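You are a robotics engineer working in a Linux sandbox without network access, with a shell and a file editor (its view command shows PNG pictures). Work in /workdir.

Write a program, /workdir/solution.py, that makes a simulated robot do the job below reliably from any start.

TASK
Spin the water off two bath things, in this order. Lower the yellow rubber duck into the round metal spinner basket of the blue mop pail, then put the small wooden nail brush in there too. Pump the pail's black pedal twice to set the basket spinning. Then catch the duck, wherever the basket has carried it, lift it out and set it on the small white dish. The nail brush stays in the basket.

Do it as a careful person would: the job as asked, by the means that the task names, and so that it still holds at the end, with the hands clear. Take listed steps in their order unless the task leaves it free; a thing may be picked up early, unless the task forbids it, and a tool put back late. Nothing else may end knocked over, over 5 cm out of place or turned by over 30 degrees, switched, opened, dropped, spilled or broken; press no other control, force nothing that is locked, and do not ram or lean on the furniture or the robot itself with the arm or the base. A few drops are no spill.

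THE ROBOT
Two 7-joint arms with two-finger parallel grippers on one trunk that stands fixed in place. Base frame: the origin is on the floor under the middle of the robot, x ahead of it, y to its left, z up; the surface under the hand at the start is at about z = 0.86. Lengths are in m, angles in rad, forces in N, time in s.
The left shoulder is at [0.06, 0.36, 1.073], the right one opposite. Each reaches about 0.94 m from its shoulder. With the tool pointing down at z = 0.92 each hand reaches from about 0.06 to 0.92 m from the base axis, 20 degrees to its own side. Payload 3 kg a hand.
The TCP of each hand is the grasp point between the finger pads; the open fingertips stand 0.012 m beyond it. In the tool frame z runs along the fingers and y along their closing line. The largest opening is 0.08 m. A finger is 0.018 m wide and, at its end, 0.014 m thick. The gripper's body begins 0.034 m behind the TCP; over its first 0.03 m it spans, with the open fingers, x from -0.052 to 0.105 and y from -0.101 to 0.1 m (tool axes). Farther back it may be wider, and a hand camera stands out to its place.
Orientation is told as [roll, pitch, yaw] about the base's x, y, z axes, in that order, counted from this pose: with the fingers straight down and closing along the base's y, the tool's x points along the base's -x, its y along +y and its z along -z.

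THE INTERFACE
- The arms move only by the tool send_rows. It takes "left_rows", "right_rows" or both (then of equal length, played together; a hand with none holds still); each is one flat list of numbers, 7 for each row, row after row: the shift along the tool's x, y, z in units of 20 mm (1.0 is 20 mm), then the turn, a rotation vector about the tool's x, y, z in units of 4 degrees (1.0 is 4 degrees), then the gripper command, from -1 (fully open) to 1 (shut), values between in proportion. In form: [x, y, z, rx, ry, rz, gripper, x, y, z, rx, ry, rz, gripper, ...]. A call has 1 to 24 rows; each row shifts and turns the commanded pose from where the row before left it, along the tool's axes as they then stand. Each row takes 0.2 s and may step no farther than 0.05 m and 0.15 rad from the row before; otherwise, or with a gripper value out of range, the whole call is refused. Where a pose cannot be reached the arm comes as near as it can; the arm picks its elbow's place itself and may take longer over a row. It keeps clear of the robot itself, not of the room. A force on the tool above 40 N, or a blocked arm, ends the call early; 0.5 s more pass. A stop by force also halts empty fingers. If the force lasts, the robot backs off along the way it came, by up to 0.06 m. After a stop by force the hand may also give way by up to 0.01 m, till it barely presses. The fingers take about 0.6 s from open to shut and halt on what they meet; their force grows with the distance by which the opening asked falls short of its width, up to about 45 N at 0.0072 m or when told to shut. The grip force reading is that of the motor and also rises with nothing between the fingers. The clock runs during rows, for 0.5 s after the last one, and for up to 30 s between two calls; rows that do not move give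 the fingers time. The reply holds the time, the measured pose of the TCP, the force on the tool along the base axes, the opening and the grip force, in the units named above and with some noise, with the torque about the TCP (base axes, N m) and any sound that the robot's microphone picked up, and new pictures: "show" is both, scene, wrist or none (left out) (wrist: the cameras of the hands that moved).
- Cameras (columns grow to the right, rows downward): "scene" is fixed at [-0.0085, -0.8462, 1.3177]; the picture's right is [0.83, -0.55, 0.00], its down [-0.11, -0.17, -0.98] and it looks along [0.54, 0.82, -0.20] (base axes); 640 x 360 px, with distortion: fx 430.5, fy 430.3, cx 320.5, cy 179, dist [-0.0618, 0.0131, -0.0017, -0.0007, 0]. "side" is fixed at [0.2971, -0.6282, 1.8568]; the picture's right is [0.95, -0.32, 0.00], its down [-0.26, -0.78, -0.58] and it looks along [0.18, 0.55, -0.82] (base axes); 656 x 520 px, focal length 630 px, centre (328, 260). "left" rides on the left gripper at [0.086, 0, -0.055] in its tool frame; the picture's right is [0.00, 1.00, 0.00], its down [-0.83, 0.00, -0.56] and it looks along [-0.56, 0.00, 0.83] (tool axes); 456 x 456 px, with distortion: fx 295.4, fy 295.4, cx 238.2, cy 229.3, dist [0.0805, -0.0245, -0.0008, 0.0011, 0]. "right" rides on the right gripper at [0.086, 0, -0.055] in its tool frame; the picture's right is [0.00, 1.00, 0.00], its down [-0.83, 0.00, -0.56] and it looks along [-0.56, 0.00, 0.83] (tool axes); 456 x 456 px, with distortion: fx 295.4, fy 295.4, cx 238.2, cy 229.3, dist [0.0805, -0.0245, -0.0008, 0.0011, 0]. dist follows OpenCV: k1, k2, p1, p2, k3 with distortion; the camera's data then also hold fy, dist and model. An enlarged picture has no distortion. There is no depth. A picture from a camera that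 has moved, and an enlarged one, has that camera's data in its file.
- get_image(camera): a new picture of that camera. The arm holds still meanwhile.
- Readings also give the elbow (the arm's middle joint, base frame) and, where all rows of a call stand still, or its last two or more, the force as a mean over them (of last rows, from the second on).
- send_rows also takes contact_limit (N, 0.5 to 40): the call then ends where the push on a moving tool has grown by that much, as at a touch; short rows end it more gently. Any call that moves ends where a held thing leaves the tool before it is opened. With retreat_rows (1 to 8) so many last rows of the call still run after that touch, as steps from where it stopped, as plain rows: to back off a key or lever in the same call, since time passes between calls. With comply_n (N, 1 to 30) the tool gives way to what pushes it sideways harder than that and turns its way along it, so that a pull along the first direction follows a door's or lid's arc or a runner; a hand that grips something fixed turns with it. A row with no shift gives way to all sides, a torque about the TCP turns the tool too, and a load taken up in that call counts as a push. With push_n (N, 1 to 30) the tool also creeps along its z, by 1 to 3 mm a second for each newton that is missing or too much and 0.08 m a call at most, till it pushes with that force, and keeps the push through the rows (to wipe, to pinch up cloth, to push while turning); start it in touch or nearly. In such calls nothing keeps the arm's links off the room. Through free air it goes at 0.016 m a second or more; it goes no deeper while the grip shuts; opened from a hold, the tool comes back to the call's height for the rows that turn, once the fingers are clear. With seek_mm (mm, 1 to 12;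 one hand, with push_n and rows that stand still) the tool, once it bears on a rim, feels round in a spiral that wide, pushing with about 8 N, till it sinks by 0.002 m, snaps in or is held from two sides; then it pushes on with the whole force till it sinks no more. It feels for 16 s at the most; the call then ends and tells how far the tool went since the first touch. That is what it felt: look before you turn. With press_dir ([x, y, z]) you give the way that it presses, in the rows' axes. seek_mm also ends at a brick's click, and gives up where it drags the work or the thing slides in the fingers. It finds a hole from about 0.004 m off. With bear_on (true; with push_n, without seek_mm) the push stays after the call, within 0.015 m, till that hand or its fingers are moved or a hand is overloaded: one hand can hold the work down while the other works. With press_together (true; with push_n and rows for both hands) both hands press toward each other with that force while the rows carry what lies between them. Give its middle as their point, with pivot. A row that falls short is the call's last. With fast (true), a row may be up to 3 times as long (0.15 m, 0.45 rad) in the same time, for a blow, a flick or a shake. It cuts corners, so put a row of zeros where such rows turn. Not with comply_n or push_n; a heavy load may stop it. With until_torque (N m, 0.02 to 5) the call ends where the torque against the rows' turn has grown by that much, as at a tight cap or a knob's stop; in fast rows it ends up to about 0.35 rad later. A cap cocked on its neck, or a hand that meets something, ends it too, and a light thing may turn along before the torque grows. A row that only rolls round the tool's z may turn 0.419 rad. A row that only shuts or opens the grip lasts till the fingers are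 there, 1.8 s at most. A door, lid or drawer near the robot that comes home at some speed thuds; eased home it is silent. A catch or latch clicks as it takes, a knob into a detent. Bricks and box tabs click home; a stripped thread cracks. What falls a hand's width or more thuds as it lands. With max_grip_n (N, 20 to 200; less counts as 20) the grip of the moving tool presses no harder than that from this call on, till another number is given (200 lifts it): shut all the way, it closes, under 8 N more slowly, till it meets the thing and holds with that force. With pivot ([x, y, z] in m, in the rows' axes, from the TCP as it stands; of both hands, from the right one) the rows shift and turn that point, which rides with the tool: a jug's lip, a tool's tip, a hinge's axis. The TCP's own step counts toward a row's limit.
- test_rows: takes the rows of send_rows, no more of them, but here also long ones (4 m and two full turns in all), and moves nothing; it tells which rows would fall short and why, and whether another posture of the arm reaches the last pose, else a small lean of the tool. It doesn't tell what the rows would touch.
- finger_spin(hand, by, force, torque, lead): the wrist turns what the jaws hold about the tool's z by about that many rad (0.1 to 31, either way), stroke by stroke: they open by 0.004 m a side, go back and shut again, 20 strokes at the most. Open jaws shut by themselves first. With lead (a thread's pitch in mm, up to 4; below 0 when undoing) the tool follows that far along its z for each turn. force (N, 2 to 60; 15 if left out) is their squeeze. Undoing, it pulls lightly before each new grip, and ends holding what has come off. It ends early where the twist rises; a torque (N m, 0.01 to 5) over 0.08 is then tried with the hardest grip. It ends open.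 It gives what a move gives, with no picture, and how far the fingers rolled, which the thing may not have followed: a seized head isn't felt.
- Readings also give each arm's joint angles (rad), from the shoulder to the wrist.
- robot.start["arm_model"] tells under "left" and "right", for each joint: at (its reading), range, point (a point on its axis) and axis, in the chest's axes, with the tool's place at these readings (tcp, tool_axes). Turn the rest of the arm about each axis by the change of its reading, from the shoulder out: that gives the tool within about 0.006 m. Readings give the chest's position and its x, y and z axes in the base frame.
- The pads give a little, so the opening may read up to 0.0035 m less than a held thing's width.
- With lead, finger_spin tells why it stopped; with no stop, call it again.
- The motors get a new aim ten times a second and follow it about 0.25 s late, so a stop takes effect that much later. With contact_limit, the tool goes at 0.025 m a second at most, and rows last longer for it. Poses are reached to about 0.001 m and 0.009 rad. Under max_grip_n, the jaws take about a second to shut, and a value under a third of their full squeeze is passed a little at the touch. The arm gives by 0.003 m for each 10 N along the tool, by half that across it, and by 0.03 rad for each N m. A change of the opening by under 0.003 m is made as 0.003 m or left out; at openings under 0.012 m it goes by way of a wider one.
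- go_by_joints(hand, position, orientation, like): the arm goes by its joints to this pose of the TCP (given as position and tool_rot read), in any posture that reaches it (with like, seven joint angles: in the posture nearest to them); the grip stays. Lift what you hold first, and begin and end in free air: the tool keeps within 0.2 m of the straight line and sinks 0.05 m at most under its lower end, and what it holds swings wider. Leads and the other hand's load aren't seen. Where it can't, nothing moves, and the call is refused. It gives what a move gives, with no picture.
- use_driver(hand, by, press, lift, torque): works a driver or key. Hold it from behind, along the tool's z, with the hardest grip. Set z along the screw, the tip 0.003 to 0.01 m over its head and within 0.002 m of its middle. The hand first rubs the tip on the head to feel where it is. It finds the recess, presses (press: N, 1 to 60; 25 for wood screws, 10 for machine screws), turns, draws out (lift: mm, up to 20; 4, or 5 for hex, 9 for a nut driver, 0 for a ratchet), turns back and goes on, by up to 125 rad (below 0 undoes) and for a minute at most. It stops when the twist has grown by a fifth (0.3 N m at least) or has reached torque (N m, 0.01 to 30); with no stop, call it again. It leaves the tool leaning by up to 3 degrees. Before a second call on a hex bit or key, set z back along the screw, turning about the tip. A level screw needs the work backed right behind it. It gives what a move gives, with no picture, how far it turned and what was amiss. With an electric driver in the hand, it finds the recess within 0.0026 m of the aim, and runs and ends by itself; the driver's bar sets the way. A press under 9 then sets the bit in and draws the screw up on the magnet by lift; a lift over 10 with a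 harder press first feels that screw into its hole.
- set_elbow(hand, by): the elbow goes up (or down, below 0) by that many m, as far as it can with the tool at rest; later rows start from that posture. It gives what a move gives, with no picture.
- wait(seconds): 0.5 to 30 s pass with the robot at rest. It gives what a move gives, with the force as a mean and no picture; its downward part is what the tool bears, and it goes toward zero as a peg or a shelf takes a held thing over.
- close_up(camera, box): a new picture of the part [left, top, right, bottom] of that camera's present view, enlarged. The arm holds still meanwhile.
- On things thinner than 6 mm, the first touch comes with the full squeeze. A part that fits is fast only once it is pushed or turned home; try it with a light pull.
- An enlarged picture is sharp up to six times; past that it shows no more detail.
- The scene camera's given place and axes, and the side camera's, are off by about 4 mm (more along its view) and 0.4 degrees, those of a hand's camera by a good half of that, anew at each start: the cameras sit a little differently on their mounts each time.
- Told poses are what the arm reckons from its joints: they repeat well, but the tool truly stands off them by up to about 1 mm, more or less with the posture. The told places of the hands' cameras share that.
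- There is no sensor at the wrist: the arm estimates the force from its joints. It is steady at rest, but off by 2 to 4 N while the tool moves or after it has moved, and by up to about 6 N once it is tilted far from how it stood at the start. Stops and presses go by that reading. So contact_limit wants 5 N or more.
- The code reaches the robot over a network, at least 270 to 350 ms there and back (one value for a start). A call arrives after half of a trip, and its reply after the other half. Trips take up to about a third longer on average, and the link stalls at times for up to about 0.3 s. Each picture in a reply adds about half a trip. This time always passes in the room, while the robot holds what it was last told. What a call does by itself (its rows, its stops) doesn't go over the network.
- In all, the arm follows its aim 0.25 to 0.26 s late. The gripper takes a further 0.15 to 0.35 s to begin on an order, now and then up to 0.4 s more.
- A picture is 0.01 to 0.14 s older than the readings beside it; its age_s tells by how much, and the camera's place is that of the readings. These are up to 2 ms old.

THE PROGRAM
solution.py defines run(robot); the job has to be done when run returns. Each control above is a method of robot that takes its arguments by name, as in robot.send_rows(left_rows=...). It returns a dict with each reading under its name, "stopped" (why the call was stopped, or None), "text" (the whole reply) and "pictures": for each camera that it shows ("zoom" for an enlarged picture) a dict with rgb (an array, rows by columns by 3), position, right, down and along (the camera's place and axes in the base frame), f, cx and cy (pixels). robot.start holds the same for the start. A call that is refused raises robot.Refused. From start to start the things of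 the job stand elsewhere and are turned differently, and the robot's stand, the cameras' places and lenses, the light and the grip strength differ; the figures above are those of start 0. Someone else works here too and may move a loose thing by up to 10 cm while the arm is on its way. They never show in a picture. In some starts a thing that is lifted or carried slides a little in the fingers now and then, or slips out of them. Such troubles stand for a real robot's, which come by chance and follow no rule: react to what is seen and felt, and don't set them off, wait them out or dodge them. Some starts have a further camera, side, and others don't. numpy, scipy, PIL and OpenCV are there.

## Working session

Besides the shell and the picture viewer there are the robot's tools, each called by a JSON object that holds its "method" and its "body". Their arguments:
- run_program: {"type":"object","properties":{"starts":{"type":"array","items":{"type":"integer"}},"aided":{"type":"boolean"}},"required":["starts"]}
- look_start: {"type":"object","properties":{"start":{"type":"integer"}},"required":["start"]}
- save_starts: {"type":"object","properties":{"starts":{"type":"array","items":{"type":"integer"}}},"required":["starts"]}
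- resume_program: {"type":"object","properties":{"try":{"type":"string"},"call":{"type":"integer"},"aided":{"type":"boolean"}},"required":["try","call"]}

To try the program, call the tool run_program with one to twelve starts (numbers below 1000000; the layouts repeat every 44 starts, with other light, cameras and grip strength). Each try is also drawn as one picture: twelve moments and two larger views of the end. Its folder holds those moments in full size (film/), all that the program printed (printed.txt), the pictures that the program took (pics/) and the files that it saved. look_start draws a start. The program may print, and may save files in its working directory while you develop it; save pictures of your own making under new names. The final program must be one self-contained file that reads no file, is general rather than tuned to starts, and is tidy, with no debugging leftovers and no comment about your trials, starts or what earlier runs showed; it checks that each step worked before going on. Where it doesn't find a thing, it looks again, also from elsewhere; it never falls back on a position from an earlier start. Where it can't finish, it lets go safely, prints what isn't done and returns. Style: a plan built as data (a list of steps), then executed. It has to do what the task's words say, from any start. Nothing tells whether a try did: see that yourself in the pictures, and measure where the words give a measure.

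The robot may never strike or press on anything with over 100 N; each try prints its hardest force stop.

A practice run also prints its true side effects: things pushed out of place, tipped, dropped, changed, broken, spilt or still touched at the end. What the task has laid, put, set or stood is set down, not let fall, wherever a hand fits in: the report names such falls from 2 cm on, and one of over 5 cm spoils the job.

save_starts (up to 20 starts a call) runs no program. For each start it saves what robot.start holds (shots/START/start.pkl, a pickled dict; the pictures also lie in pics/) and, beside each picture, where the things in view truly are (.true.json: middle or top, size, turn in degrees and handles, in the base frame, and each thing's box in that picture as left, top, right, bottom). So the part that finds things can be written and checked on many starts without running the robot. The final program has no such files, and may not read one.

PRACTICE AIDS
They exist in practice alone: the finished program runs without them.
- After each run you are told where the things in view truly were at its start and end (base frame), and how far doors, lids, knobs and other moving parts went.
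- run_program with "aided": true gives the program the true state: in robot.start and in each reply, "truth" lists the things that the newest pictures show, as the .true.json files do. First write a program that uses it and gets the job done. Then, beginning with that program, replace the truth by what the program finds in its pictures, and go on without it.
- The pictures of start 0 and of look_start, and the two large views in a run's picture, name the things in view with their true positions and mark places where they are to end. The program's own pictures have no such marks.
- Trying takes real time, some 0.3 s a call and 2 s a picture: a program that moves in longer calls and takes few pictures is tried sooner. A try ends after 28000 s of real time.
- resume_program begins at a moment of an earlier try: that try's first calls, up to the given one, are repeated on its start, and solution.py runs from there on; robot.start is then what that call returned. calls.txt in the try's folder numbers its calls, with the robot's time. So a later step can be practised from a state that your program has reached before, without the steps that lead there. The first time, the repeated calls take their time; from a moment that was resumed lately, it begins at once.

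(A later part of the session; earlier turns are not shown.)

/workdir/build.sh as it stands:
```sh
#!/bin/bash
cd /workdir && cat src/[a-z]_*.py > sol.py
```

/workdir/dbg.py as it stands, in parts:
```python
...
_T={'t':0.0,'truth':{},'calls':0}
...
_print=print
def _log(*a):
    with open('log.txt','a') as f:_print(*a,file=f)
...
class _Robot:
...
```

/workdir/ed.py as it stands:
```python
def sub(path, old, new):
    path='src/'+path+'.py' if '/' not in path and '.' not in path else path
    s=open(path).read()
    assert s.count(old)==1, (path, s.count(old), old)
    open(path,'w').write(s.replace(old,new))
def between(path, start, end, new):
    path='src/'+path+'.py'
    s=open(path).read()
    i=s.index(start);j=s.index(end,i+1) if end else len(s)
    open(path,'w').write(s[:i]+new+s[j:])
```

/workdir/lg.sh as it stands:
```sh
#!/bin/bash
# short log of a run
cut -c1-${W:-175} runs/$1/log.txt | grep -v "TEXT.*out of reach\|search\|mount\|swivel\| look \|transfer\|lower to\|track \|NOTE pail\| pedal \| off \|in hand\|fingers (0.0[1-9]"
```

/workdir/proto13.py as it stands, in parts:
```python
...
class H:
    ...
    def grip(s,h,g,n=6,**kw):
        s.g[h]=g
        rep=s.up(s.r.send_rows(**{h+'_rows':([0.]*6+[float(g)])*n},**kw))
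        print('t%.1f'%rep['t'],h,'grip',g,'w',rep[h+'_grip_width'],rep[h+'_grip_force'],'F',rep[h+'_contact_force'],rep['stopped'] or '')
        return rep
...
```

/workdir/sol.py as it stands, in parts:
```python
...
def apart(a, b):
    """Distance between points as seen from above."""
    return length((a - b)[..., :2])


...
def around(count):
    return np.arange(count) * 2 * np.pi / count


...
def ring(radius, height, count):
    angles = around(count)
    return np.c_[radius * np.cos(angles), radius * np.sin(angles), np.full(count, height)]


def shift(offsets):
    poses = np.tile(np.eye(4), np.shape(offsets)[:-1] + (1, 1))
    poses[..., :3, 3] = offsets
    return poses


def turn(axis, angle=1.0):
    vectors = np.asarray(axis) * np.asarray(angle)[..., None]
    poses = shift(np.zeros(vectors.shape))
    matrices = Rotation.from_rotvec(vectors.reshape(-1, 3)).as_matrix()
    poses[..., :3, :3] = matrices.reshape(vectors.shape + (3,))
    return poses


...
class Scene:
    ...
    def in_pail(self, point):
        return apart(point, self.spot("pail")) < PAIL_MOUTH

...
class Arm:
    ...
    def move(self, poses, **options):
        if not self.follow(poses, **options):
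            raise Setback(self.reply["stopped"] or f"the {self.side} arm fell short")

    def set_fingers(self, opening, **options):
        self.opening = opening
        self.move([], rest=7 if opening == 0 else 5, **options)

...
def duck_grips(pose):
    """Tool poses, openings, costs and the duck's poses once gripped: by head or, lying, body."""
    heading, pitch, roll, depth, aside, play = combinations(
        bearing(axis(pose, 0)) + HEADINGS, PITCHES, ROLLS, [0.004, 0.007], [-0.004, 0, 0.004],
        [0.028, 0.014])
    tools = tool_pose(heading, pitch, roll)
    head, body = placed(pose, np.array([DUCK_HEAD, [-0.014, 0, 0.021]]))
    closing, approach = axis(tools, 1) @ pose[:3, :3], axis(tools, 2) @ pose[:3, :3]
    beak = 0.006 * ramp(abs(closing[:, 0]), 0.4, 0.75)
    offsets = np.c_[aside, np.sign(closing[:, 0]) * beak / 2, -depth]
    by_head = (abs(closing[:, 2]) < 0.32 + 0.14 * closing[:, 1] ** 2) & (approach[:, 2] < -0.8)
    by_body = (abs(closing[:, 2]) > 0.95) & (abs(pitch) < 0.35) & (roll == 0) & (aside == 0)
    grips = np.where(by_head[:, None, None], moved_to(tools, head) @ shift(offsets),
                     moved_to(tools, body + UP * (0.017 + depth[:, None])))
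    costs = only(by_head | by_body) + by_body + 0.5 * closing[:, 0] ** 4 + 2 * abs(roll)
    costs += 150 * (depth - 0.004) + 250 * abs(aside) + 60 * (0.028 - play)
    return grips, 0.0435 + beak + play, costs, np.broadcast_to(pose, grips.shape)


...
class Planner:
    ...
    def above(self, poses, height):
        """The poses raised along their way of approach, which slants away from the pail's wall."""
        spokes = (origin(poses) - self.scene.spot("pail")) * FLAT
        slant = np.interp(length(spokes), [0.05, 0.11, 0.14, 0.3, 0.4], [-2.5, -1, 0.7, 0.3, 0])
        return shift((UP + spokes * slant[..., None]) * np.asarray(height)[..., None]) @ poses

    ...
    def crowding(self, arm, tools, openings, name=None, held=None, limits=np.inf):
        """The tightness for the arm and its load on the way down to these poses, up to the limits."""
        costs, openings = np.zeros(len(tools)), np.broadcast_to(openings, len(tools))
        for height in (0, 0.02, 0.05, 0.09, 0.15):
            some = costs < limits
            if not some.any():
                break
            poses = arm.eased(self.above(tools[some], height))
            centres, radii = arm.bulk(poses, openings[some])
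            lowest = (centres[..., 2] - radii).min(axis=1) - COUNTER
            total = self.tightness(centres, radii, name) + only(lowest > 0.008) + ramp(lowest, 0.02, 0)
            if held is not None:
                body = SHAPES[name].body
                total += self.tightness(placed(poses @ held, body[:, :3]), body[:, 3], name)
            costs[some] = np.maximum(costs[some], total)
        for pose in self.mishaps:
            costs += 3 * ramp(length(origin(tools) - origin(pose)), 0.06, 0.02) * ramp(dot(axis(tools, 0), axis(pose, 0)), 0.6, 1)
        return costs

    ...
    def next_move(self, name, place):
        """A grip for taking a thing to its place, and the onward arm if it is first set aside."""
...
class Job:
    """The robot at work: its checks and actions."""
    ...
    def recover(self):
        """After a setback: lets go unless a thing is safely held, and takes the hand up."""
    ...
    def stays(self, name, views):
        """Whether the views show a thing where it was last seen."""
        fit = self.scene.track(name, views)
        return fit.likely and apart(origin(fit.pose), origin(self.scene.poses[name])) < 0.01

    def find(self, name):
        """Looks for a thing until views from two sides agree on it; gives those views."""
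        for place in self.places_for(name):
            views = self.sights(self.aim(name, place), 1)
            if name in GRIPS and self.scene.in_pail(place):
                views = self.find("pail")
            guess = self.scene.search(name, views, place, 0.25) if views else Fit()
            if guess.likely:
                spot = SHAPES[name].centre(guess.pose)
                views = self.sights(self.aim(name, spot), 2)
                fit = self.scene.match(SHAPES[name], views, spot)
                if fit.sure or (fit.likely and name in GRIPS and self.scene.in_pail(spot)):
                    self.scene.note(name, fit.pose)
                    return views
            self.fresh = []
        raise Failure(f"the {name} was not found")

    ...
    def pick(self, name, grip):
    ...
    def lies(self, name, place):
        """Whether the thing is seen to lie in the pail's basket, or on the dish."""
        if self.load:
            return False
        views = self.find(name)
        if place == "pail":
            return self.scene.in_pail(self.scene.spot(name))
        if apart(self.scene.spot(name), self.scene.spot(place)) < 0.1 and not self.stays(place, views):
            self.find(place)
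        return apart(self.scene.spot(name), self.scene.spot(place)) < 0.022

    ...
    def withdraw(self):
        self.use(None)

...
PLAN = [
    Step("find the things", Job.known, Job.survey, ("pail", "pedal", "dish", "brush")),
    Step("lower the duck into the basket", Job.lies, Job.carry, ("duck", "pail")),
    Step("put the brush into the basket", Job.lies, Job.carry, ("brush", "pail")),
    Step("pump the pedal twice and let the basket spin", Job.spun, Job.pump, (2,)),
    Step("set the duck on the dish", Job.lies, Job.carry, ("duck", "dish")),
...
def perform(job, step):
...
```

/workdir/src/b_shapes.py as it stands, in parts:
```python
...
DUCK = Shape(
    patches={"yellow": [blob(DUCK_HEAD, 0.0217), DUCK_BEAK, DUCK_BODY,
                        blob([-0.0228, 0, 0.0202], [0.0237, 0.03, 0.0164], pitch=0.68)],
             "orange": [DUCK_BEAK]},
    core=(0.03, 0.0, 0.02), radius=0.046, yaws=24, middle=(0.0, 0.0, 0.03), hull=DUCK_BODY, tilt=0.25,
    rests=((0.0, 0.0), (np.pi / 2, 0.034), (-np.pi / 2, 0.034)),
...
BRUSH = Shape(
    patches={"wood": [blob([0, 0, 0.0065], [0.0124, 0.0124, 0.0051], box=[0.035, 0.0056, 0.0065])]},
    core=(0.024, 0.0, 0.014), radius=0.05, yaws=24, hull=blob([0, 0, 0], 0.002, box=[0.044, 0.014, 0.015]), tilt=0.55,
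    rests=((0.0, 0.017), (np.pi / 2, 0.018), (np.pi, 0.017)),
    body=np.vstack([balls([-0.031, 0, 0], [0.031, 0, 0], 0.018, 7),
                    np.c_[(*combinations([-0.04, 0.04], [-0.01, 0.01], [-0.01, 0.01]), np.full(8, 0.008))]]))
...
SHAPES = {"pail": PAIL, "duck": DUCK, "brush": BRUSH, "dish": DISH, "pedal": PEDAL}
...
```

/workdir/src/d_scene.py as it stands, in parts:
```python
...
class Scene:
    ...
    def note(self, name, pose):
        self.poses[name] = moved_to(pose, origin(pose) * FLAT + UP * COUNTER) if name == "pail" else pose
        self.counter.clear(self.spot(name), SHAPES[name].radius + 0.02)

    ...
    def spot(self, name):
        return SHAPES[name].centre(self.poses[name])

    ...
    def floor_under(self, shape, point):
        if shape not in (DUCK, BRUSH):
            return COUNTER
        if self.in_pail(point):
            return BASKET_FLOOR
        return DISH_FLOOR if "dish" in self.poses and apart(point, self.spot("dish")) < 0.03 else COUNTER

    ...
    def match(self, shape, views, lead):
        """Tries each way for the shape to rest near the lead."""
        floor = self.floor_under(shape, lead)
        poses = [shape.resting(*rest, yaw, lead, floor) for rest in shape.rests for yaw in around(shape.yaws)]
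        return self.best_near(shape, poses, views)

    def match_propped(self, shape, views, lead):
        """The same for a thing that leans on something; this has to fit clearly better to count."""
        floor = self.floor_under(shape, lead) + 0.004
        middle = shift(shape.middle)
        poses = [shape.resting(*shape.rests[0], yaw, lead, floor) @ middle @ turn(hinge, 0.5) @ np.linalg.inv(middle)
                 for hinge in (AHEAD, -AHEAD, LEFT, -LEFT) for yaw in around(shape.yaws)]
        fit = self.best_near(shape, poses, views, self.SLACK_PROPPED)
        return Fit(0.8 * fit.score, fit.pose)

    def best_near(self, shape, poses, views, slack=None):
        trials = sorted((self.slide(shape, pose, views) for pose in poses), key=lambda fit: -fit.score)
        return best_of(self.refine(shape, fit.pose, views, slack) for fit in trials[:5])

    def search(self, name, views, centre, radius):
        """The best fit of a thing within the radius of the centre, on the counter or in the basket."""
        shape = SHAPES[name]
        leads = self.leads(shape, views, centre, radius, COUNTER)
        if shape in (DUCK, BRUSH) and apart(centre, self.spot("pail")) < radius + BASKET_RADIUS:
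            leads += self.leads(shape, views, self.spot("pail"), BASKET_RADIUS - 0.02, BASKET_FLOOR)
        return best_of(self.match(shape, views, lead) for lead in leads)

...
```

View /workdir/view/b.png

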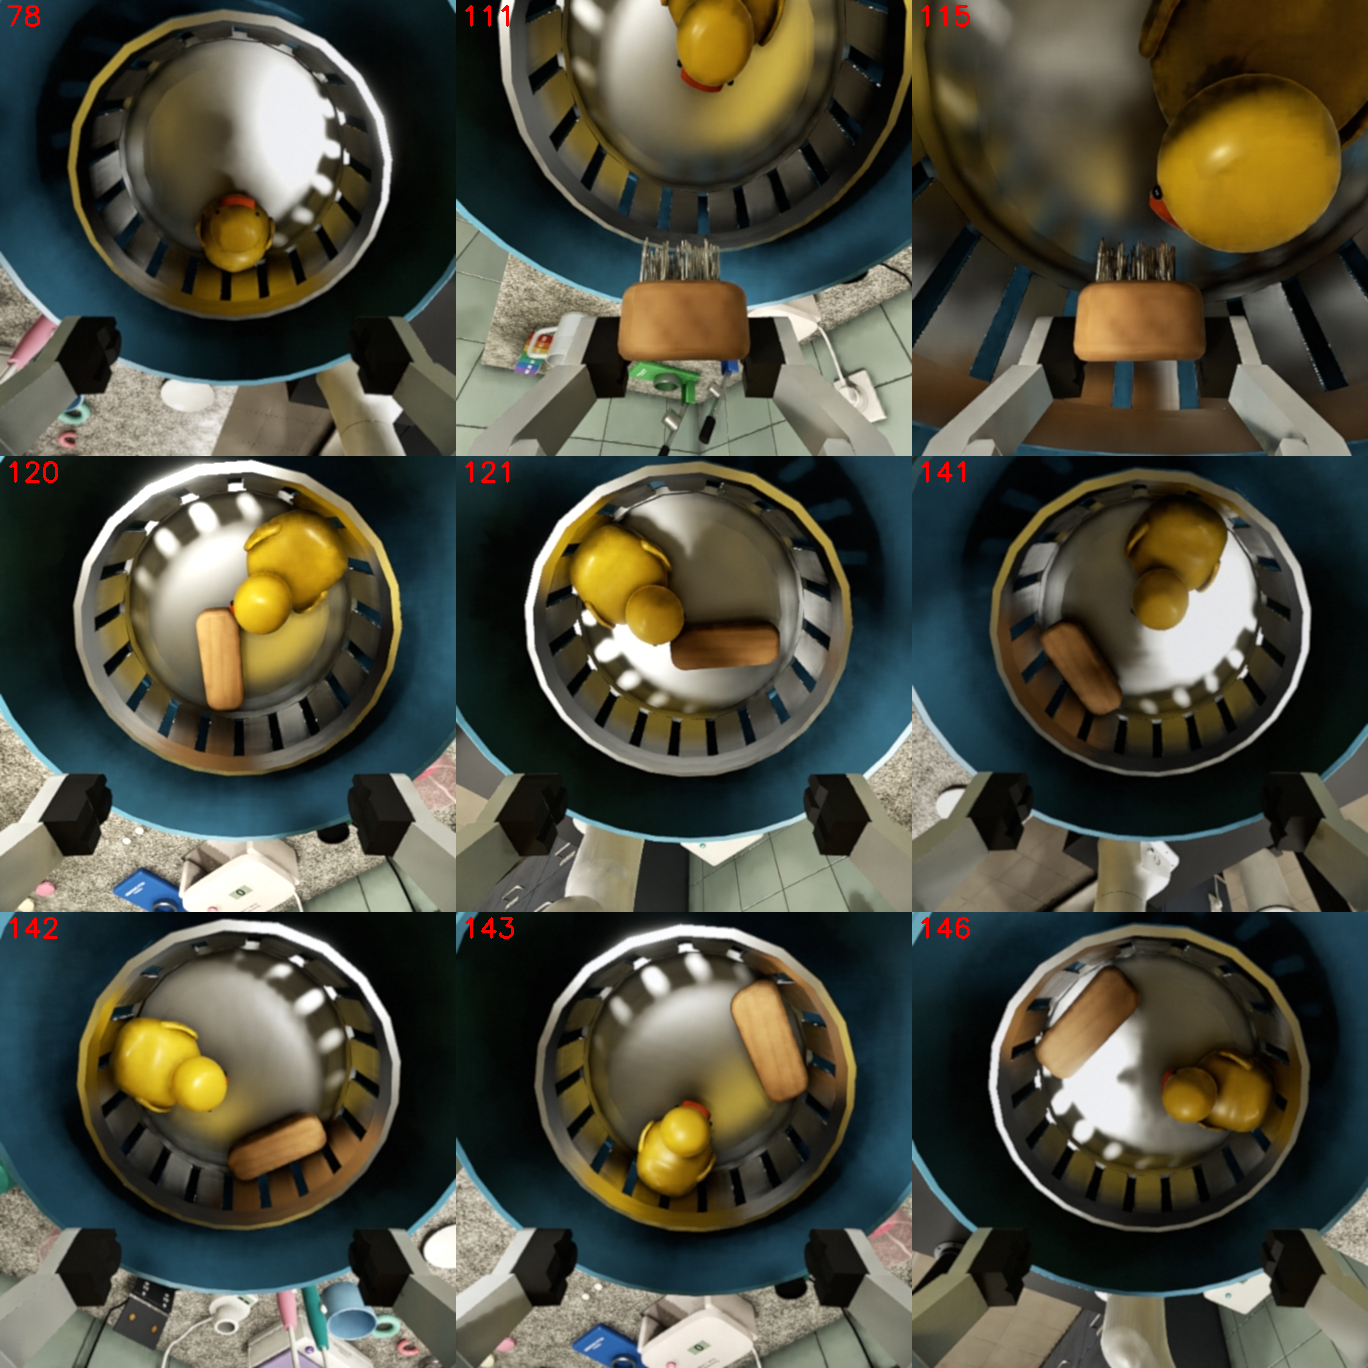

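```bash
cd /workdir; cat > e2.py <<'EOF'
from ed import *
between('d_scene','    def match_propped(self','    def best_near','''    def examine(self, shape, views, lead):
        """The same, but a loose thing may also be propped on something, if that fits clearly better."""
        resting = self.match(shape, views, lead)
        if shape not in (DUCK, BRUSH):
            return resting
        floor, middle = self.floor_under(shape, lead) + 0.004, shift(shape.middle)
        tips = middle @ turn(ring(1.0, 0.0, 4), 0.45) @ np.linalg.inv(middle)
        poses = [shape.resting(*shape.rests[0], yaw, lead, floor) @ tip
                 for yaw in around(shape.yaws) for tip in tips]
        propped = self.best_near(shape, poses, views, self.SLACK_PROPPED)
        return propped if 0.8 * propped.score > resting.score else resting

''')
sub('g_job','''                fit = self.scene.match(SHAPES[name], views, spot)''','''                fit = self.scene.examine(SHAPES[name], views, spot)''')
sub('g_job','''        if apart(self.scene.spot(name), self.scene.spot(place)) < 0.1 and not self.stays(place, views):
            self.find(place)
''','''        # A dish that the thing hides is taken to be where it was seen just before.
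        fit = self.scene.search(place, views, self.scene.spot(name), 0.13)
        if fit.sure:
            self.scene.note(place, fit.pose)
''')
sub('f_planner','[0.004, 0.007], [-0.004, 0, 0.004],','[0.004, 0.007, 0.01], [-0.004, 0, 0.004],')
sub('f_planner','''    costs += 150 * (depth - 0.004) + 250''','''    costs += 150 * (depth - 0.004) + 3 * (depth > 0.007) + 250''')
sub('f_planner','''        for height in (0, 0.02, 0.05, 0.09, 0.15):''','''        for height in (0, 0.02, 0.04, 0.06, 0.1, 0.15):''')
EOF
python3 e2.py; ./build.sh; cat exp_tail.py mk.sh; cat t16.py
```

```text
def truth(rep,name):
    tr=rep.get('truth');tr=tr['things'] if isinstance(tr,dict) else tr
    for x in tr or []:
        if x['name']==name and 'yaw' in x:return x
def run(robot):
    name='nail brush'
    arm=Arm(robot,'left');other=Arm(robot,'right');other.park()
    x=truth(robot.start,name)
    for k in range(12):
        depth=DEPTHS[k%len(DEPTHS)]
        c=np.array(x['centre']);yaw=np.radians(x['yaw']);yaw=wrap(2*yaw)/2
        for _ in range(2):
            c=np.array(x['centre']);yaw=wrap(2*np.radians(x['yaw']))/2
            tool=moved_to(tool_pose(yaw),c-0.025*axis(turn(UP,yaw),0)+UP*depth)
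            arm.opening=0.06
            arm.follow(arm.route(shift(UP*0.06)@tool),rest=1,show='wrist');x=truth(arm.reply,name) or x
            if length(np.array(x['centre'])-c)<0.003:break
        arm.follow([tool],speed=0.06,rest=1)
        arm.set_fingers(0.0,max_grip_n=FORCE)
        s='%d depth %.3f w %.4f f %.0f'%(k,depth,arm.width,arm.reply['left_grip_force'])
        ok=True
        for label,poses,sp in (('lift',[shift(UP*0.04)@tool],0.04),('carry',[shift(np.array([0.08,0.1,0.05]))@tool,shift(np.array([0.1,-0.0,0.05]))@tool,shift(np.array([0.08,0.1,0.05]))@tool,shift(UP*0.04)@tool],0.15)):
            ok=arm.follow(poses,speed=sp,rest=1,show='wrist');x=truth(arm.reply,name) or x
            s+=' | %s %s tilt %s w %.4f'%(label,(origin(np.linalg.inv(arm.pose)@shift(np.array(x['centre'])))*1e3).round(1),x['tilt'],arm.width)
            if not ok:s+=' SLIP '+arm.reply['stopped'][:20]+' t %.1f'%arm.reply['t'];break
        print(s)
        if ok:arm.follow([shift(UP*0.001)@tool],speed=0.05,rest=1)
        arm.set_fingers(0.06)
        arm.follow([shift(UP*0.08)@arm.pose],rest=1,show='wrist');x=truth(arm.reply,name) or x
        if x['centre'][2]<0.8 or x['tilt']>20:print('lost',x);break
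#!/bin/bash
cd /workdir && ./build.sh && cat sol.py dbg.py > solution.py && python3 -c "import solution"
import sys,time,os,lib
from sol import *
class R:pass
def tpose(name,t):
    k={'pail':'basket'}.get(name,name);x=t[k]
    if name=='pail':return shift(np.array(x['top'])*FLAT+UP*COUNTER)
    if name=='pedal':return shift(np.array(t['basket']['top'])*FLAT+UP*COUNTER)@turn(UP,bearing(np.array(x['axis']))-np.pi/2)
    p=shift(np.array(x['centre'])*FLAT+UP*(COUNTER+SHAPES[name].rests[0][1]))@turn(UP,np.radians(x['yaw']))
    return p
def desc(c):
    a=c.arm;lean=np.arccos(min(1,-c.tool[2,2]))
    return f"{a.side[0]} c{c.cost:4.1f} lean{lean:4.2f} sp{a.span(c.tool):.2f} tw{a.twist(c.tool):4.1f}"
def setup(s):
    d,t=lib.load(s)
    r=R();r.start=d;job=Job(r);sc=job.scene
    for n in SHAPES:sc.note(n,tpose(n,t))
    c=sc.counter;c.inward=np.array(t['pedal']['axis'],float);c.edge=sc.spot('pail')@c.inward-0.14
    c.revise=lambda:None;dd=c.depth(c.cells);c.levels[:]=np.where((dd>0)&(dd<0.31),0,9);c.field=None;c.clean=c.levels==0
    return job,t
def carry(job,name,place):
    sc,pl=job.scene,job.planner;out=''
    for i in range(4):
        t0=time.time()
        try:g,aside=pl.next_move(name,place)
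        except Setback as e:return out+f' FAIL {e}'
        held=np.linalg.inv(g.tool)@g.thing
        st=pl.setting(g,name,0.054,place,aside)
        a=g.arm;a.pose=pl.above(g.tool,0.025);a.width=0.04;t1=time.time();legs=pl.haul(a,st.tool,name,held)
        def rows(l):
            l=np.array(l);return len(l)
        hs='legs '+'/'.join('%d%s'%(len(l),'H' if max(origin(np.array(l))[:,2])>1.1 else '') for l in legs)
        for l in legs:
            l=np.array(l)
            if origin(l)[:,2].max()>1.1:hs+=' '+' '.join('d%.2f r%.2f z%.2f'%(sc.counter.depth(origin(p)),apart(origin(p),sc.spot('pail')),origin(p)[2]) for p in (l[0],l[-1]) if not sc.in_pail(origin(p)))
        out+=' {%s %.1fs}'%(hs,time.time()-t1)
        skew=np.degrees(wrap(2*(bearing(axis(g.tool,0))-bearing(axis(sc.poses[name],0))))/2)
        out+=f' [{"aside " if aside else ""}{desc(g)} sk{skew:3.0f} > {desc(st)} {time.time()-t0:.1f}s]'
        th=st.thing;fl=sc.floor_under(SHAPES[name],origin(th))
        sc.note(name,shift(origin(th)*FLAT+UP*(fl+SHAPES[name].rests[0][1]))@turn(UP,bearing(axis(th,0))))
        if aside:pl.relays.append((name,place))
        if not aside:
            if place=='pail':
                v=sc.spot('pail')-origin(th);lv,pc=hanging(SHAPES[name],held,BASKET_FLOOR)
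                out+=f" r{apart(origin(th),sc.spot('pail')):.3f} f{np.degrees(wrap(bearing(axis(th,0))-bearing(v))):.0f} fall{origin(th)[2]-origin(sc.poses[name])[2]:.3f}"
            return out
    return out+' LOOP'
if __name__=='__main__':
  for s in [int(x) for x in sys.argv[1:]]:
    job,t=setup(s);sc=job.scene
    print(s,'duck ',carry(job,'duck','pail'))
    print(s,'brush',carry(job,'brush','pail'))
    if os.environ.get('SHORT'):continue
    try:print(s,'pedal',desc(job.planner.pedal_press()))
    except Setback as e:print(s,'pedal FAIL',e)
    c=shift(sc.spot('pail'));rot=c@turn(UP,s*1.7)@np.linalg.inv(c)
    for n in GRIPS:sc.poses[n]=rot@sc.poses[n]
    print(s,'out  ',carry(job,'duck','dish'),flush=True)
```

```bash
cd /workdir; cat > drop_tail.py <<'EOF'

# ======== drop experiment
def _drop(job,name,place,height,rng):
    job.find(name)
    x=_T['truth'].get(name);_print(name,'in' if job.scene.in_pail(job.scene.spot(name)) else 'out','tilt',x['tilt'],'est %.0f'%np.degrees(np.arccos(min(1,job.scene.poses[name][2,2]))),'r %.3f'%apart(np.array(x['centre']),job.scene.spot('pail')),end=' ')
    grip,job.onward=job.planner.next_move(name,place)
    _print('c%.1f'%grip.cost,end=' ')
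    job.pick(name,grip)
    up=job.planner.above(job.arm.pose,height)
    job.arm.move([up@turn(rng.normal(size=3)*0.1)],rest=1)
    job.arm.set_fingers(0.06);job.load=None;_print('drop %.2f'%height)
    job.recover()
def run(robot):
    robot=_Robot(robot);job=Job(robot);rng=np.random.default_rng(int(robot.start['left_position'][0]*1e4))
    def drops(name,place,heights):
        for h in heights:
            for k in range(4):
                try:_drop(job,name,place,h,rng);break
                except Setback as e:_print('SB',str(e)[:50]);_log('SB',e);job.recover()
            else:return
    perform(job,PLAN[0]);perform(job,PLAN[1]);perform(job,PLAN[2])
    drops('duck','dish',HEIGHTS)
    try:perform(job,PLAN[4])
    except Failure as e:_print('FAIL',e)
    job.withdraw()
HEIGHTS=[0.02,0.05,0.08,0.11,0.04,0.07,0.1,0.12]
EOF
./build.sh; cat sol.py dbg.py drop_tail.py > solution.py; python3 -c "import solution"
```

```text
(no output)
```

{"method": "run_program", "body": {"starts": [35,0,13], "aided": true}}

```text
start 35: the program ran to its end; ended at 891 s after 232 calls; force stops 0; side effects: rubber duck was dropped, not set down; rubber duck was let fall 13 cm into its place; picture: runs/027_start35/film.png
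truly, at the start (base frame, m): rubber duck middle [0.552, 0.06, 0.898], turned -54.0 degrees; mop spinner basket top [0.48, -0.15, 0.978], turned 1.0 degrees; nail brush middle [0.399, 0.121, 0.877], turned -106.0 degrees; mop pail pedal middle [0.48, -0.367, 0.956], turned to -0.0 degrees (shut 0.0, open 42.0); tablet dish middle [0.447, 0.342, 0.867], turned -99.0 degrees; mop spinner basket middle [0.48, -0.15, 1.001], turned to 1.3 degrees (shut 0.0, open 360.0); spin mop pail middle [0.48, -0.16, 0.98], turned 0.0 degrees
truly, at the end (base frame, m): rubber duck middle [0.482, -0.207, 1.019], turned -124.0 degrees; mop spinner basket top [0.48, -0.15, 0.978], turned 1.0 degrees; nail brush middle [0.533, -0.149, 0.995], turned -82.0 degrees; mop pail pedal middle [0.48, -0.367, 0.956], turned to -0.0 degrees (shut 0.0, open 42.0); tablet dish middle [0.447, 0.342, 0.867], turned -99.0 degrees; cleaning tablet middle [0.43, 0.59, 0.863], turned -90.0 degrees; cleaning tablet middle [0.43, 0.65, 0.863], turned -90.0 degrees; small jug middle [0.498, -0.793, 0.908], turned -150.0 degrees; water jug middle [0.505, 0.82, 0.93], turned 180.0 degrees
truly, parts that move: mop pail pedal turns from 0 (shut) to 42 (open) degrees: -0 at the start, -0 to -0 on the way, -0 at the end; mop spinner basket turns from 0 (shut) to 360 (open) degrees: 1.3 at the start, 0.3 to 3.5 on the way, 0.7 at the end; brush washer switch slides from 0 (shut) to 14 (open) mm: 0 at the start, 0 to 0 on the way, 0 at the end; toothbrush button slides from 0 (shut) to 4 (open) mm: -0 at the start, -0 to -0 on the way, -0 at the end; steriliser start button slides from 0 (shut) to 4 (open) mm: -0 at the start, -0 to -0 on the way, -0 at the end; charger contact bridge turns from 0 (shut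) to 115 (open) degrees: 115 at the start, 115 to 115 on the way, 115 at the end; nail polish drawer slides from 0 (shut) to 370 (open) mm: 0 at the start, 0 to 0 on the way, 0 at the end; brush washer disc turns from 0 (shut) to 360 (open) degrees: -0 at the start, -0 to -0 on the way, -0 at the end
lower the duck into the basket: the hand met something on its way down
duck in tilt 0 est 0 r 0.055 c0.4 drop 0.02
duck in tilt 0 est 0 r 0.049 c0.8 drop 0.05
duck in tilt 0 est 0 r 0.047 c0.7 drop 0.08
duck in tilt 0 est 0 r 0.053 c1.0 drop 0.11
duck in tilt 0 est 0 r 0.046 c0.7 drop 0.04
duck in tilt 0 est 0 r 0.043 c0.8 drop 0.07
duck in tilt 0 est 0 r 0.042 c1.3 SB the duck is no longer where it was
duck in tilt 0 est 0 r 0.041 c1.2 SB the duck is no longer where it was
duck in tilt 0 est 0 r 0.042 c1.3 SB the duck is no longer where it was
duck in tilt 0 est 0 r 0.041 c1.2 drop 0.10
duck in tilt 0 est 0 r 0.032 c0.8 drop 0.12
set the duck on the dish: no safe grip on the duck was found; trying a
set the duck on the dish: no safe grip on the duck was found; trying a
set the duck on the dish: no safe grip on the duck was found; trying a
set the duck on the dish: no safe grip on the duck was found; trying a
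set the duck on the dish: no safe grip on the duck was found; trying a
set the duck on the dish: no safe grip on the duck was found; trying a
set the duck on the dish: no safe grip on the duck was found; trying a
set the duck on the dish: no safe grip on the duck was found; trying a
set the duck on the dish: no safe grip on the duck was found; trying a
set the duck on the dish: no safe grip on the duck was found; trying a
set the duck on the dish: no safe grip on the duck was found; trying a
set the duck on the dish: no safe grip on the duck was found; trying a
FAIL too many attempts went wrong

start 0: the program ran to its end; ended at 904 s after 240 calls; force stops 1, the hardest at 40 N; side effects: none; picture: runs/027_start0/film.png
truly, at the start (base frame, m): rubber duck middle [0.445, 0.009, 0.898], turned 42.0 degrees; mop spinner basket top [0.53, -0.2, 0.978], turned 1.0 degrees; nail brush middle [0.465, 0.137, 0.877], turned -25.0 degrees; mop pail pedal middle [0.53, -0.417, 0.956], turned to -0.0 degrees (shut 0.0, open 42.0); tablet dish middle [0.58, 0.383, 0.867], turned -99.0 degrees; mop spinner basket middle [0.53, -0.2, 1.001], turned to 1.3 degrees (shut 0.0, open 360.0)
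truly, at the end (base frame, m): rubber duck middle [0.568, 0.391, 0.902], turned 99.0 degrees; mop spinner basket top [0.53, -0.2, 0.978], turned 1.0 degrees; nail brush middle [0.568, -0.19, 0.995], turned 40.0 degrees; mop pail pedal middle [0.53, -0.417, 0.956], turned to -0.0 degrees (shut 0.0, open 42.0); tablet dish middle [0.58, 0.383, 0.867], turned -99.0 degrees; cleaning tablet middle [0.48, 0.6, 0.863], turned -90.0 degrees; cleaning tablet middle [0.48, 0.54, 0.863], turned -90.0 degrees; water jug middle [0.555, 0.77, 0.93], turned 180.0 degrees
truly, parts that move: mop pail pedal turns from 0 (shut) to 42 (open) degrees: -0 at the start, -0 to -0 on the way, -0 at the end; mop spinner basket turns from 0 (shut) to 360 (open) degrees: 1.3 at the start, 0.3 to 1.4 on the way, 1 at the end; brush washer switch slides from 0 (shut) to 14 (open) mm: 0 at the start, 0 to 0 on the way, 0 at the end; toothbrush button slides from 0 (shut) to 4 (open) mm: -0 at the start, -0 to -0 on the way, -0 at the end; steriliser start button slides from 0 (shut) to 4 (open) mm: -0 at the start, -0 to -0 on the way, -0 at the end; nail polish drawer slides from 0 (shut) to 370 (open) mm: 0 at the start, 0 to 0 on the way, 0 at the end; charger contact bridge turns from 0 (shut) to 115 (open) degrees: 115 at the start, 115 to 115 on the way, 115 at the end; battery drawer slides from 0 (shut) to 370 (open) mm: 0 at the start, 0 to 0 on the way, 0 at the end
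lower the duck into the basket: the duck is no longer where it was; tr
put the brush into the basket: stopped in row 14 (right hand): the hel
put the brush into the basket: stopped in row 1 (left hand): the held 
put the brush into the basket: stopped in row 1 (left hand): the force
put the brush into the basket: stopped in row 6 (left hand): the held 
put the brush into the basket: stopped in row 3 (left hand): the held 
duck in tilt 0 est 0 r 0.051 c0.4 drop 0.02
duck in tilt 0 est 0 r 0.047 c0.3 SB stopped in row 3 (left hand): the held thing left 
duck in tilt 38 est 29 r 0.043 c0.9 drop 0.05
duck in tilt 0 est 0 r 0.039 c0.5 drop 0.08
duck in tilt 0 est 0 r 0.038 c0.3 drop 0.11
duck in tilt 0 est 0 r 0.050 c0.4 drop 0.04
duck in tilt 0 est 0 r 0.049 c0.4 SB stopped in row 3 (left hand): the held thing left 
duck in tilt 0 est 0 r 0.047 c0.4 drop 0.07
duck in tilt 0 est 0 r 0.044 c0.7 SB the left arm fell short
duck in tilt 7 est 90 r 0.019 SB no safe grip on the duck was found
duck in tilt 10 est 0 r 0.018 SB no safe grip on the duck was found
duck in tilt 4 est 90 r 0.030 SB no safe grip on the duck was found

start 13: the program ran to its end; ended at 612 s after 173 calls; force stops 0; side effects: rubber duck was dropped, not set down; picture: runs/027_start13/film.png
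truly, at the start (base frame, m): rubber duck middle [0.698, 0.222, 0.898], turned -110.0 degrees; mop spinner basket top [0.58, -0.05, 0.978], turned 1.0 degrees; nail brush middle [0.528, 0.194, 0.877], turned 1.0 degrees; mop pail pedal middle [0.58, -0.267, 0.956], turned to -0.0 degrees (shut 0.0, open 42.0); tablet dish middle [0.563, 0.378, 0.867], turned 65.0 degrees; mop spinner basket middle [0.58, -0.05, 1.001], turned to 1.3 degrees (shut 0.0, open 360.0); spin mop pail middle [0.58, -0.06, 0.98], turned 0.0 degrees
truly, at the end (base frame, m): rubber duck middle [0.565, 0.378, 0.902], turned -135.0 degrees; mop spinner basket top [0.58, -0.05, 0.978], turned 3.0 degrees; nail brush middle [0.545, -0.081, 0.995], turned -39.0 degrees; mop pail pedal middle [0.58, -0.267, 0.956], turned to -0.0 degrees (shut 0.0, open 42.0); tablet dish middle [0.563, 0.378, 0.867], turned 65.0 degrees; cleaning tablet middle [0.53, 0.69, 0.863], turned -90.0 degrees
truly, parts that move: mop pail pedal turns from 0 (shut) to 42 (open) degrees: -0 at the start, -0 to -0 on the way, -0 at the end; mop spinner basket turns from 0 (shut) to 360 (open) degrees: 1.3 at the start, 1.2 to 5.2 on the way, 3.4 at the end; brush washer switch slides from 0 (shut) to 14 (open) mm: 0 at the start, 0 to 0 on the way, 0 at the end; toothbrush button slides from 0 (shut) to 4 (open) mm: -0 at the start, -0 to -0 on the way, -0 at the end; steriliser start button slides from 0 (shut) to 4 (open) mm: -0 at the start, -0 to -0 on the way, -0 at the end; charger contact bridge turns from 0 (shut) to 115 (open) degrees: 115 at the start, 115 to 115 on the way, 115 at the end; nail polish drawer slides from 0 (shut) to 370 (open) mm: 0 at the start, 0 to 0 on the way, 0 at the end; brush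 washer disc turns from 0 (shut) to 360 (open) degrees: -0 at the start, -0 to -0 on the way, -0 at the end
lower the duck into the basket: the duck is no longer where it was; tr
duck in tilt 0 est 0 r 0.047 c0.3 drop 0.02
duck in tilt 0 est 0 r 0.045 c0.6 drop 0.05
duck in tilt 0 est 0 r 0.041 c0.9 drop 0.08
duck in tilt 0 est 0 r 0.054 c1.3 drop 0.11
duck in tilt 0 est 0 r 0.031 c0.4 drop 0.04
duck in tilt 0 est 0 r 0.032 c0.7 drop 0.07
duck in tilt 0 est 0 r 0.031 c1.1 drop 0.10
duck in tilt 0 est 0 r 0.026 c0.6 drop 0.12
```

```bash
cd /workdir; ls runs | tail -4; W=165 ./lg.sh 027_start0 | sed -n 8,62p
```

```text
026_start9
027_start0
027_start13
027_start35
 145.0 #31  fingers (0.0,) 0.0422 16.7
 147.3 #32  setting left c1.2 (0.500 -0.218 1.045) head -150 lean 0.15 span 0.67 tw -0.9 op 0.058 aside None thing [-0.039 -0.018  0.122]
 147.3 #32  haul 3:d0.17,r0.25,z0.97 17:d0.12,r0.02,z1.19 0.0s
 153.8 #34  setting left c2.4 (0.500 -0.218 1.041) head -150 lean 0.30 span 0.67 tw -0.9 op 0.058 aside None thing [-0.045 -0.021  0.12 ]
 153.8 #34  haul 5:d0.12,r0.02,z1.19 0.0s
 178.7 #43 NOTE duck (0.485 -0.223 0.978) yaw 18 up 1.00 ERR 0.6 -1.0 -0.5 yaw 0 tilt 0 score 0.57 edge 0 0.140
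 188.3 #45 NOTE brush (0.466 0.137 0.877) yaw 155 up 1.00 ERR 1.0 0.3 -0.0 yaw 0 tilt 0 score 0.44 edge 0 0.140
 188.3 #45 MOVE ('brush', 'pail') right c0.5 (0.489 0.127 0.893) head 155 lean 0.30 span 0.58 tw 1.1 op 0.058 aside None held [-0.019 -0.     0.023] 1.9s
 229.4 #53  fingers (0.0,) 0.0355 21.2
 231.5 #54  setting right c2.4 (0.552 -0.188 1.034) head 30 lean 0.00 span 0.46 tw -0.6 op 0.051 aside None thing [0.041 0.023 0.149]
 231.5 #54  haul 16:d0.17,r0.28,z0.94 18:d0.15,r0.02,z1.19 0.0s
 235.4 #55   STOP stopped in row 14 (right hand): the held thing left the tool; the commanded pose is now the measured one
put the brush into the basket: stopped in row 14 (right hand): the held thing left the tool; the commanded pose is now the measured one; trying again
 250.1 #60 NOTE brush (0.461 0.074 0.877) yaw -81 up -1.00 ERR -1.1 -0.6 -0.0 yaw 0 tilt 180 score 0.66 edge 0 0.140
 250.1 #60 MOVE ('brush', 'pail') left c0.6 (0.457 0.099 0.893) head -81 lean 0.30 span 0.35 tw -0.2 op 0.058 aside None held [-0.019 -0.     0.023] 2.2s
 283.7 #67   STOP stopped in row 1 (left hand): the held thing left the tool; the commanded pose is now the measured one
put the brush into the basket: stopped in row 1 (left hand): the held thing left the tool; the commanded pose is now the measured one; trying again
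 296.3 #71 NOTE brush (0.463 0.075 0.877) yaw -81 up -1.00 ERR 1.1 -0.2 -0.0 yaw 0 tilt 180 score 0.48 edge 0 0.140
 296.3 #71 MOVE ('brush', 'pail') left c0.6 (0.459 0.100 0.893) head -81 lean 0.30 span 0.35 tw -0.2 op 0.058 aside None held [-0.019  0.     0.023] 2.1s
 322.7 #76   STOP stopped in row 1 (left hand): the force on the tool passed its limit at 40 N (the readings are from after the 
put the brush into the basket: stopped in row 1 (left hand): the force on the tool passed its limit at 40 N (the readings are from after the stop); the commanded pos
 338.6 #80 NOTE brush (0.463 0.074 0.877) yaw 99 up -1.00 ERR 0.9 -0.6 -0.0 yaw -0 tilt 180 score 0.52 edge 0 0.140
 338.6 #80 MOVE ('brush', 'pail') left c0.5 (0.459 0.099 0.893) head -81 lean 0.30 span 0.35 tw -0.2 op 0.058 aside None held [-0.019  0.     0.023] 2.1s
 364.5 #85  fingers (0.0,) 0.0278 21.4
 366.8 #86   STOP stopped in row 6 (left hand): the held thing left the tool; the commanded pose is now the measured one
put the brush into the basket: stopped in row 6 (left hand): the held thing left the tool; the commanded pose is now the measured one; trying again
 379.7 #90 NOTE brush (0.454 0.075 0.877) yaw 87 up -1.00 ERR 0.7 -1.4 -0.0 yaw -0 tilt 180 score 0.48 edge 0 0.140
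 379.7 #90 MOVE ('brush', 'pail') left c0.5 (0.455 0.100 0.893) head -93 lean 0.30 span 0.36 tw -0.4 op 0.058 aside None held [-0.019  0.     0.023] 2.1s
 407.6 #95  fingers (0.0,) 0.0278 22.2
 409.8 #96  setting left c2.4 (0.552 -0.188 1.037) head 30 lean 0.00 span 0.67 tw 2.1 op 0.044 aside None thing [0.04  0.022 0.148]
 409.8 #96  haul 22:d0.17,r0.25,z0.94 17:d0.15,r0.02,z1.19 0.0s
 411.6 #97   STOP stopped in row 3 (left hand): the held thing left the tool; the commanded pose is now the measured one
put the brush into the basket: stopped in row 3 (left hand): the held thing left the tool; the commanded pose is now the measured one; trying again
 427.4 #101 NOTE brush (0.453 0.075 0.877) yaw -94 up -1.00 ERR 0.5 0.0 -0.0 yaw -1 tilt 180 score 0.52 edge 0 0.140
 427.4 #101 MOVE ('brush', 'pail') left c0.5 (0.455 0.100 0.893) head -94 lean 0.30 span 0.36 tw -0.4 op 0.058 aside None held [-0.019  0.     0.023] 2.1s
 454.0 #106  fingers (0.0,) 0.0278 22.2
 456.1 #107  setting left c2.8 (0.552 -0.188 1.034) head 30 lean 0.00 span 0.67 tw 2.1 op 0.044 aside None thing [0.038 0.022 0.151]
 456.1 #107  haul 22:d0.17,r0.25,z0.94 17:d0.15,r0.02,z1.19 0.0s
 466.2 #109  setting left c2.3 (0.552 -0.188 1.034) head 30 lean 0.00 span 0.67 tw 2.1 op 0.044 aside None thing [0.039 0.022 0.148]
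 466.2 #109  haul 4:d0.15,r0.02,z1.19 0.0s
 490.6 #118 NOTE brush (0.564 -0.180 0.995) yaw -150 up -1.00 ERR 0.3 -0.4 0.0 yaw -0 tilt 180 score 0.25 edge 0 0.140
 490.6 #118 NOTE duck (0.485 -0.223 0.978) yaw 20 up 1.00 ERR 0.6 -1.1 -0.5 yaw 2 tilt 0 score 0.46 edge 0 0.140
 490.6 #118 MOVE ('duck', 'dish') left c0.4 (0.500 -0.218 1.035) head -145 lean 0.00 span 0.66 tw -0.8 op 0.071 aside None held [-0.016 -0.004  0.057] 0.6s
 512.1 #123  fingers (0.0,) 0.0422 16.9
 526.1 #129 NOTE duck (0.488 -0.226 0.978) yaw 19 up 1.00 ERR -0.7 -0.3 -0.5 yaw -1 tilt 0 score 0.54 edge 0 0.139
 526.1 #129 MOVE ('duck', 'dish') left c0.3 (0.504 -0.221 1.035) head -146 lean 0.00 span 0.67 tw -0.8 op 0.071 aside None held [-0.016 -0.004  0.057] 0.5s
 546.8 #134  fingers (0.0,) 0.0422 17.7
 550.5 #136   STOP stopped in row 3 (left hand): the held thing left the tool; the commanded pose is now the measured one
SB stopped in row 3 (left hand): the held thing left the tool; the commanded pose is now the measured one
 564.9 #140 NOTE duck (0.505 -0.186 0.988) yaw 51 up 0.88 ERR 1.2 -2.1 -0.7 yaw 10 tilt 38 score 0.37 edge 0 0.140
 564.9 #140 MOVE ('duck', 'dish') left c0.9 (0.493 -0.184 1.046) head 171 lean 0.15 span 0.66 tw -1.6 op 0.077 aside None held [0.021 0.    0.056] 0.7s
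 587.7 #146  fingers (0.0,) 0.0448 17.0
 600.4 #152 NOTE duck (0.490 -0.192 0.978) yaw 19 up 1.00 ERR -0.9 -0.2 -0.5 yaw -1 tilt 0 score 0.48 edge 0 0.139
 600.4 #152 MOVE ('duck', 'dish') left c0.5 (0.507 -0.185 1.035) head 154 lean 0.00 span 0.64 tw -1.9 op 0.077 aside None held [-0.011  0.014  0.057] 0.4s
 619.7 #157  fingers (0.0,) 0.0466 16.2
```

```bash
cd /workdir; grep -B22 -A6 "fell short" runs/027_start0/log.txt | cut -c1-200; grep -A40 "fell short" runs/027_start0/log.txt | grep "NOTE duck\|MOVE\|search.*duck" | cut -c1-170
```

```text
 771.2 #203  fingers (0.0,) 0.0422 17.4
 773.3 #204  in hand 0.29 duck (0.484 -0.222 0.998) yaw -1 up 1.00 ERR -3.0 -0.7 -4.4 yaw -3 tilt 1 held [-0.0172 -0.0106  0.0621]
 777.6 #206   TEXT heard: thud
 777.6 #206  fingers (0.06,) 0.0599 0.0
 778.9 #207  look [ 0.53 -0.2   0.98] left c0.7 (0.498 -0.200 1.190) head -0 lean 0.03 span 0.70 tw 1.7 op 0.080
 784.4 #208  search 0.88 pail (0.530 -0.200 0.860) yaw 0 up 1.00 ERR 0.0 -0.0 1 views 0.1s
 784.4 #208  look [ 0.53 -0.2   0.98] left c0.5 (0.530 -0.169 1.190) head -90 lean 0.03 span 0.69 tw 0.1 op 0.080
 788.7 #209 NOTE pail (0.530 -0.200 0.860) yaw -0 up 1.00 ERR -0.1 -0.4 score 0.91 edge 0 0.140
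 788.7 #209  search 0.46 duck (0.497 -0.231 0.978) yaw 3 up 1.00 ERR -0.4 -0.6 -0.5 yaw 0 tilt 0 2 views 0.9s
 788.7 #209 NOTE duck (0.496 -0.231 0.978) yaw 4 up 1.00 ERR -0.6 -0.6 -0.5 yaw 1 tilt 0 score 0.46 edge 0 0.140
 788.7 #209   transfer ('duck', 'dish') [] 0.7 left c0.7 (0.515 -0.231 1.035) head -116 lean 0.00 span 0.68 tw -0.3 op 0.077 > left c0.0 (0.589 0.398 0.921) head -60 lean 0.00 span 0.45 tw -0.3 op 0.0
 788.7 #209 MOVE ('duck', 'dish') left c0.7 (0.515 -0.231 1.035) head -116 lean 0.00 span 0.68 tw -0.3 op 0.077 aside None held [-0.008 -0.017  0.057] 0.5s
 794.8 #211   TEXT left hand out of reach, approached as far as the arm can: row 1
 799.2 #212  lower to 0.070 left 0.0008
 799.2 #212  track 0.41 duck (0.497 -0.231 0.978) yaw 3 up 1.00 ERR -0.4 -1.1 -0.5 yaw 0 tilt 0
 803.5 #213  lower to 0.000 left -0.0006
 803.5 #213  track 0.23 duck (0.497 -0.232 0.978) yaw 5 up 1.00 ERR -0.3 -2.4 -0.5 yaw 2 tilt 0
 808.0 #214  fingers (0.0,) 0.0477 17.1
 810.3 #215  in hand 0.20 duck (0.495 -0.236 0.999) yaw 4 up 1.00 ERR -3.1 -6.3 -6.0 yaw 1 tilt 1 held [-0.0156 -0.017   0.062 ]
 812.2 #216   TEXT left hand out of reach, approached as far as the arm can: row 3 (row 3: the arm is stretched; short by 0.028 m and 0.07 rad)
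 812.2 #216   off left [ -1.6  -2.2 -27.5] 0.072 span 0.732 tw -0.48 [0.965, 0.93, -0.028, 0.473, -0.15, 1.801, -1.182] [0.5, -2.0, -0.5]
 812.2 #216   swivel -36 left [0.965, 0.93, -0.028, 0.473, -0.15, 1.801, -1.182] [0.5, -2.0, -0.5]
SB the left arm fell short
 813.8 #217  look [ 0.53 -0.2   0.98] left c0.6 (0.528 -0.200 1.190) head 180 lean 0.12 span 0.70 tw -1.5 op 0.080
 817.0 #218  search 0.82 pail (0.529 -0.200 0.860) yaw 0 up 1.00 ERR -0.9 -0.4 1 views 0.0s
 817.0 #218  look [ 0.53 -0.2   0.98] left c0.6 (0.528 -0.199 1.190) head 120 lean 0.12 span 0.69 tw -2.5 op 0.080
 820.4 #219 NOTE pail (0.529 -0.200 0.860) yaw -0 up 1.00 ERR -0.7 -0.4 score 0.85 edge 0 0.139
 820.4 #219  search 0.12 duck (0.570 -0.125 1.012) yaw 44 up 0.00 ERR 3.2 87.9 -159.0 yaw 165 tilt 7 2 views 0.9s
 820.4 #219 NOTE duck (0.578 -0.114 1.012) yaw 59 up 0.00 ERR 4.5 90.9 -159.0 yaw -180 tilt 7 score 0.14 edge 0 0.139
 820.4 #219  search 0.12 duck (0.570 -0.125 1.012) yaw 44 up 0.00 ERR 3.2 87.9 -159.0 yaw 165 tilt 7 2 views 0.9s
 820.4 #219 NOTE duck (0.578 -0.114 1.012) yaw 59 up 0.00 ERR 4.5 90.9 -159.0 yaw -180 tilt 7 score 0.14 edge 0 0.139
 836.2 #222  search 0.10 duck (0.497 -0.292 1.012) yaw -148 up 0.00 ERR -35.9 -83.2 -158.0 yaw -178 tilt 2 2 views 0.9s
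 844.7 #224  search 0.12 duck (0.482 -0.118 1.012) yaw 119 up 0.00 ERR -90.5 49.8 -158.0 yaw -120 tilt 10 2 views 0.9s
 844.7 #224 NOTE duck (0.448 -0.126 0.978) yaw 122 up 1.00 ERR -92.1 60.2 -154.5 yaw -117 tilt 10 score 0.16 edge 0 0.139
 862.0 #227  search 0.12 duck (0.577 -0.285 1.012) yaw -61 up 0.00 ERR 96.3 -91.1 -158.0 yaw -91 tilt 4 2 views 1.3s
 862.0 #227 NOTE duck (0.582 -0.290 1.012) yaw -46 up -0.00 ERR 96.5 -87.8 -158.0 yaw -76 tilt 4 score 0.13 edge 0 0.140
```

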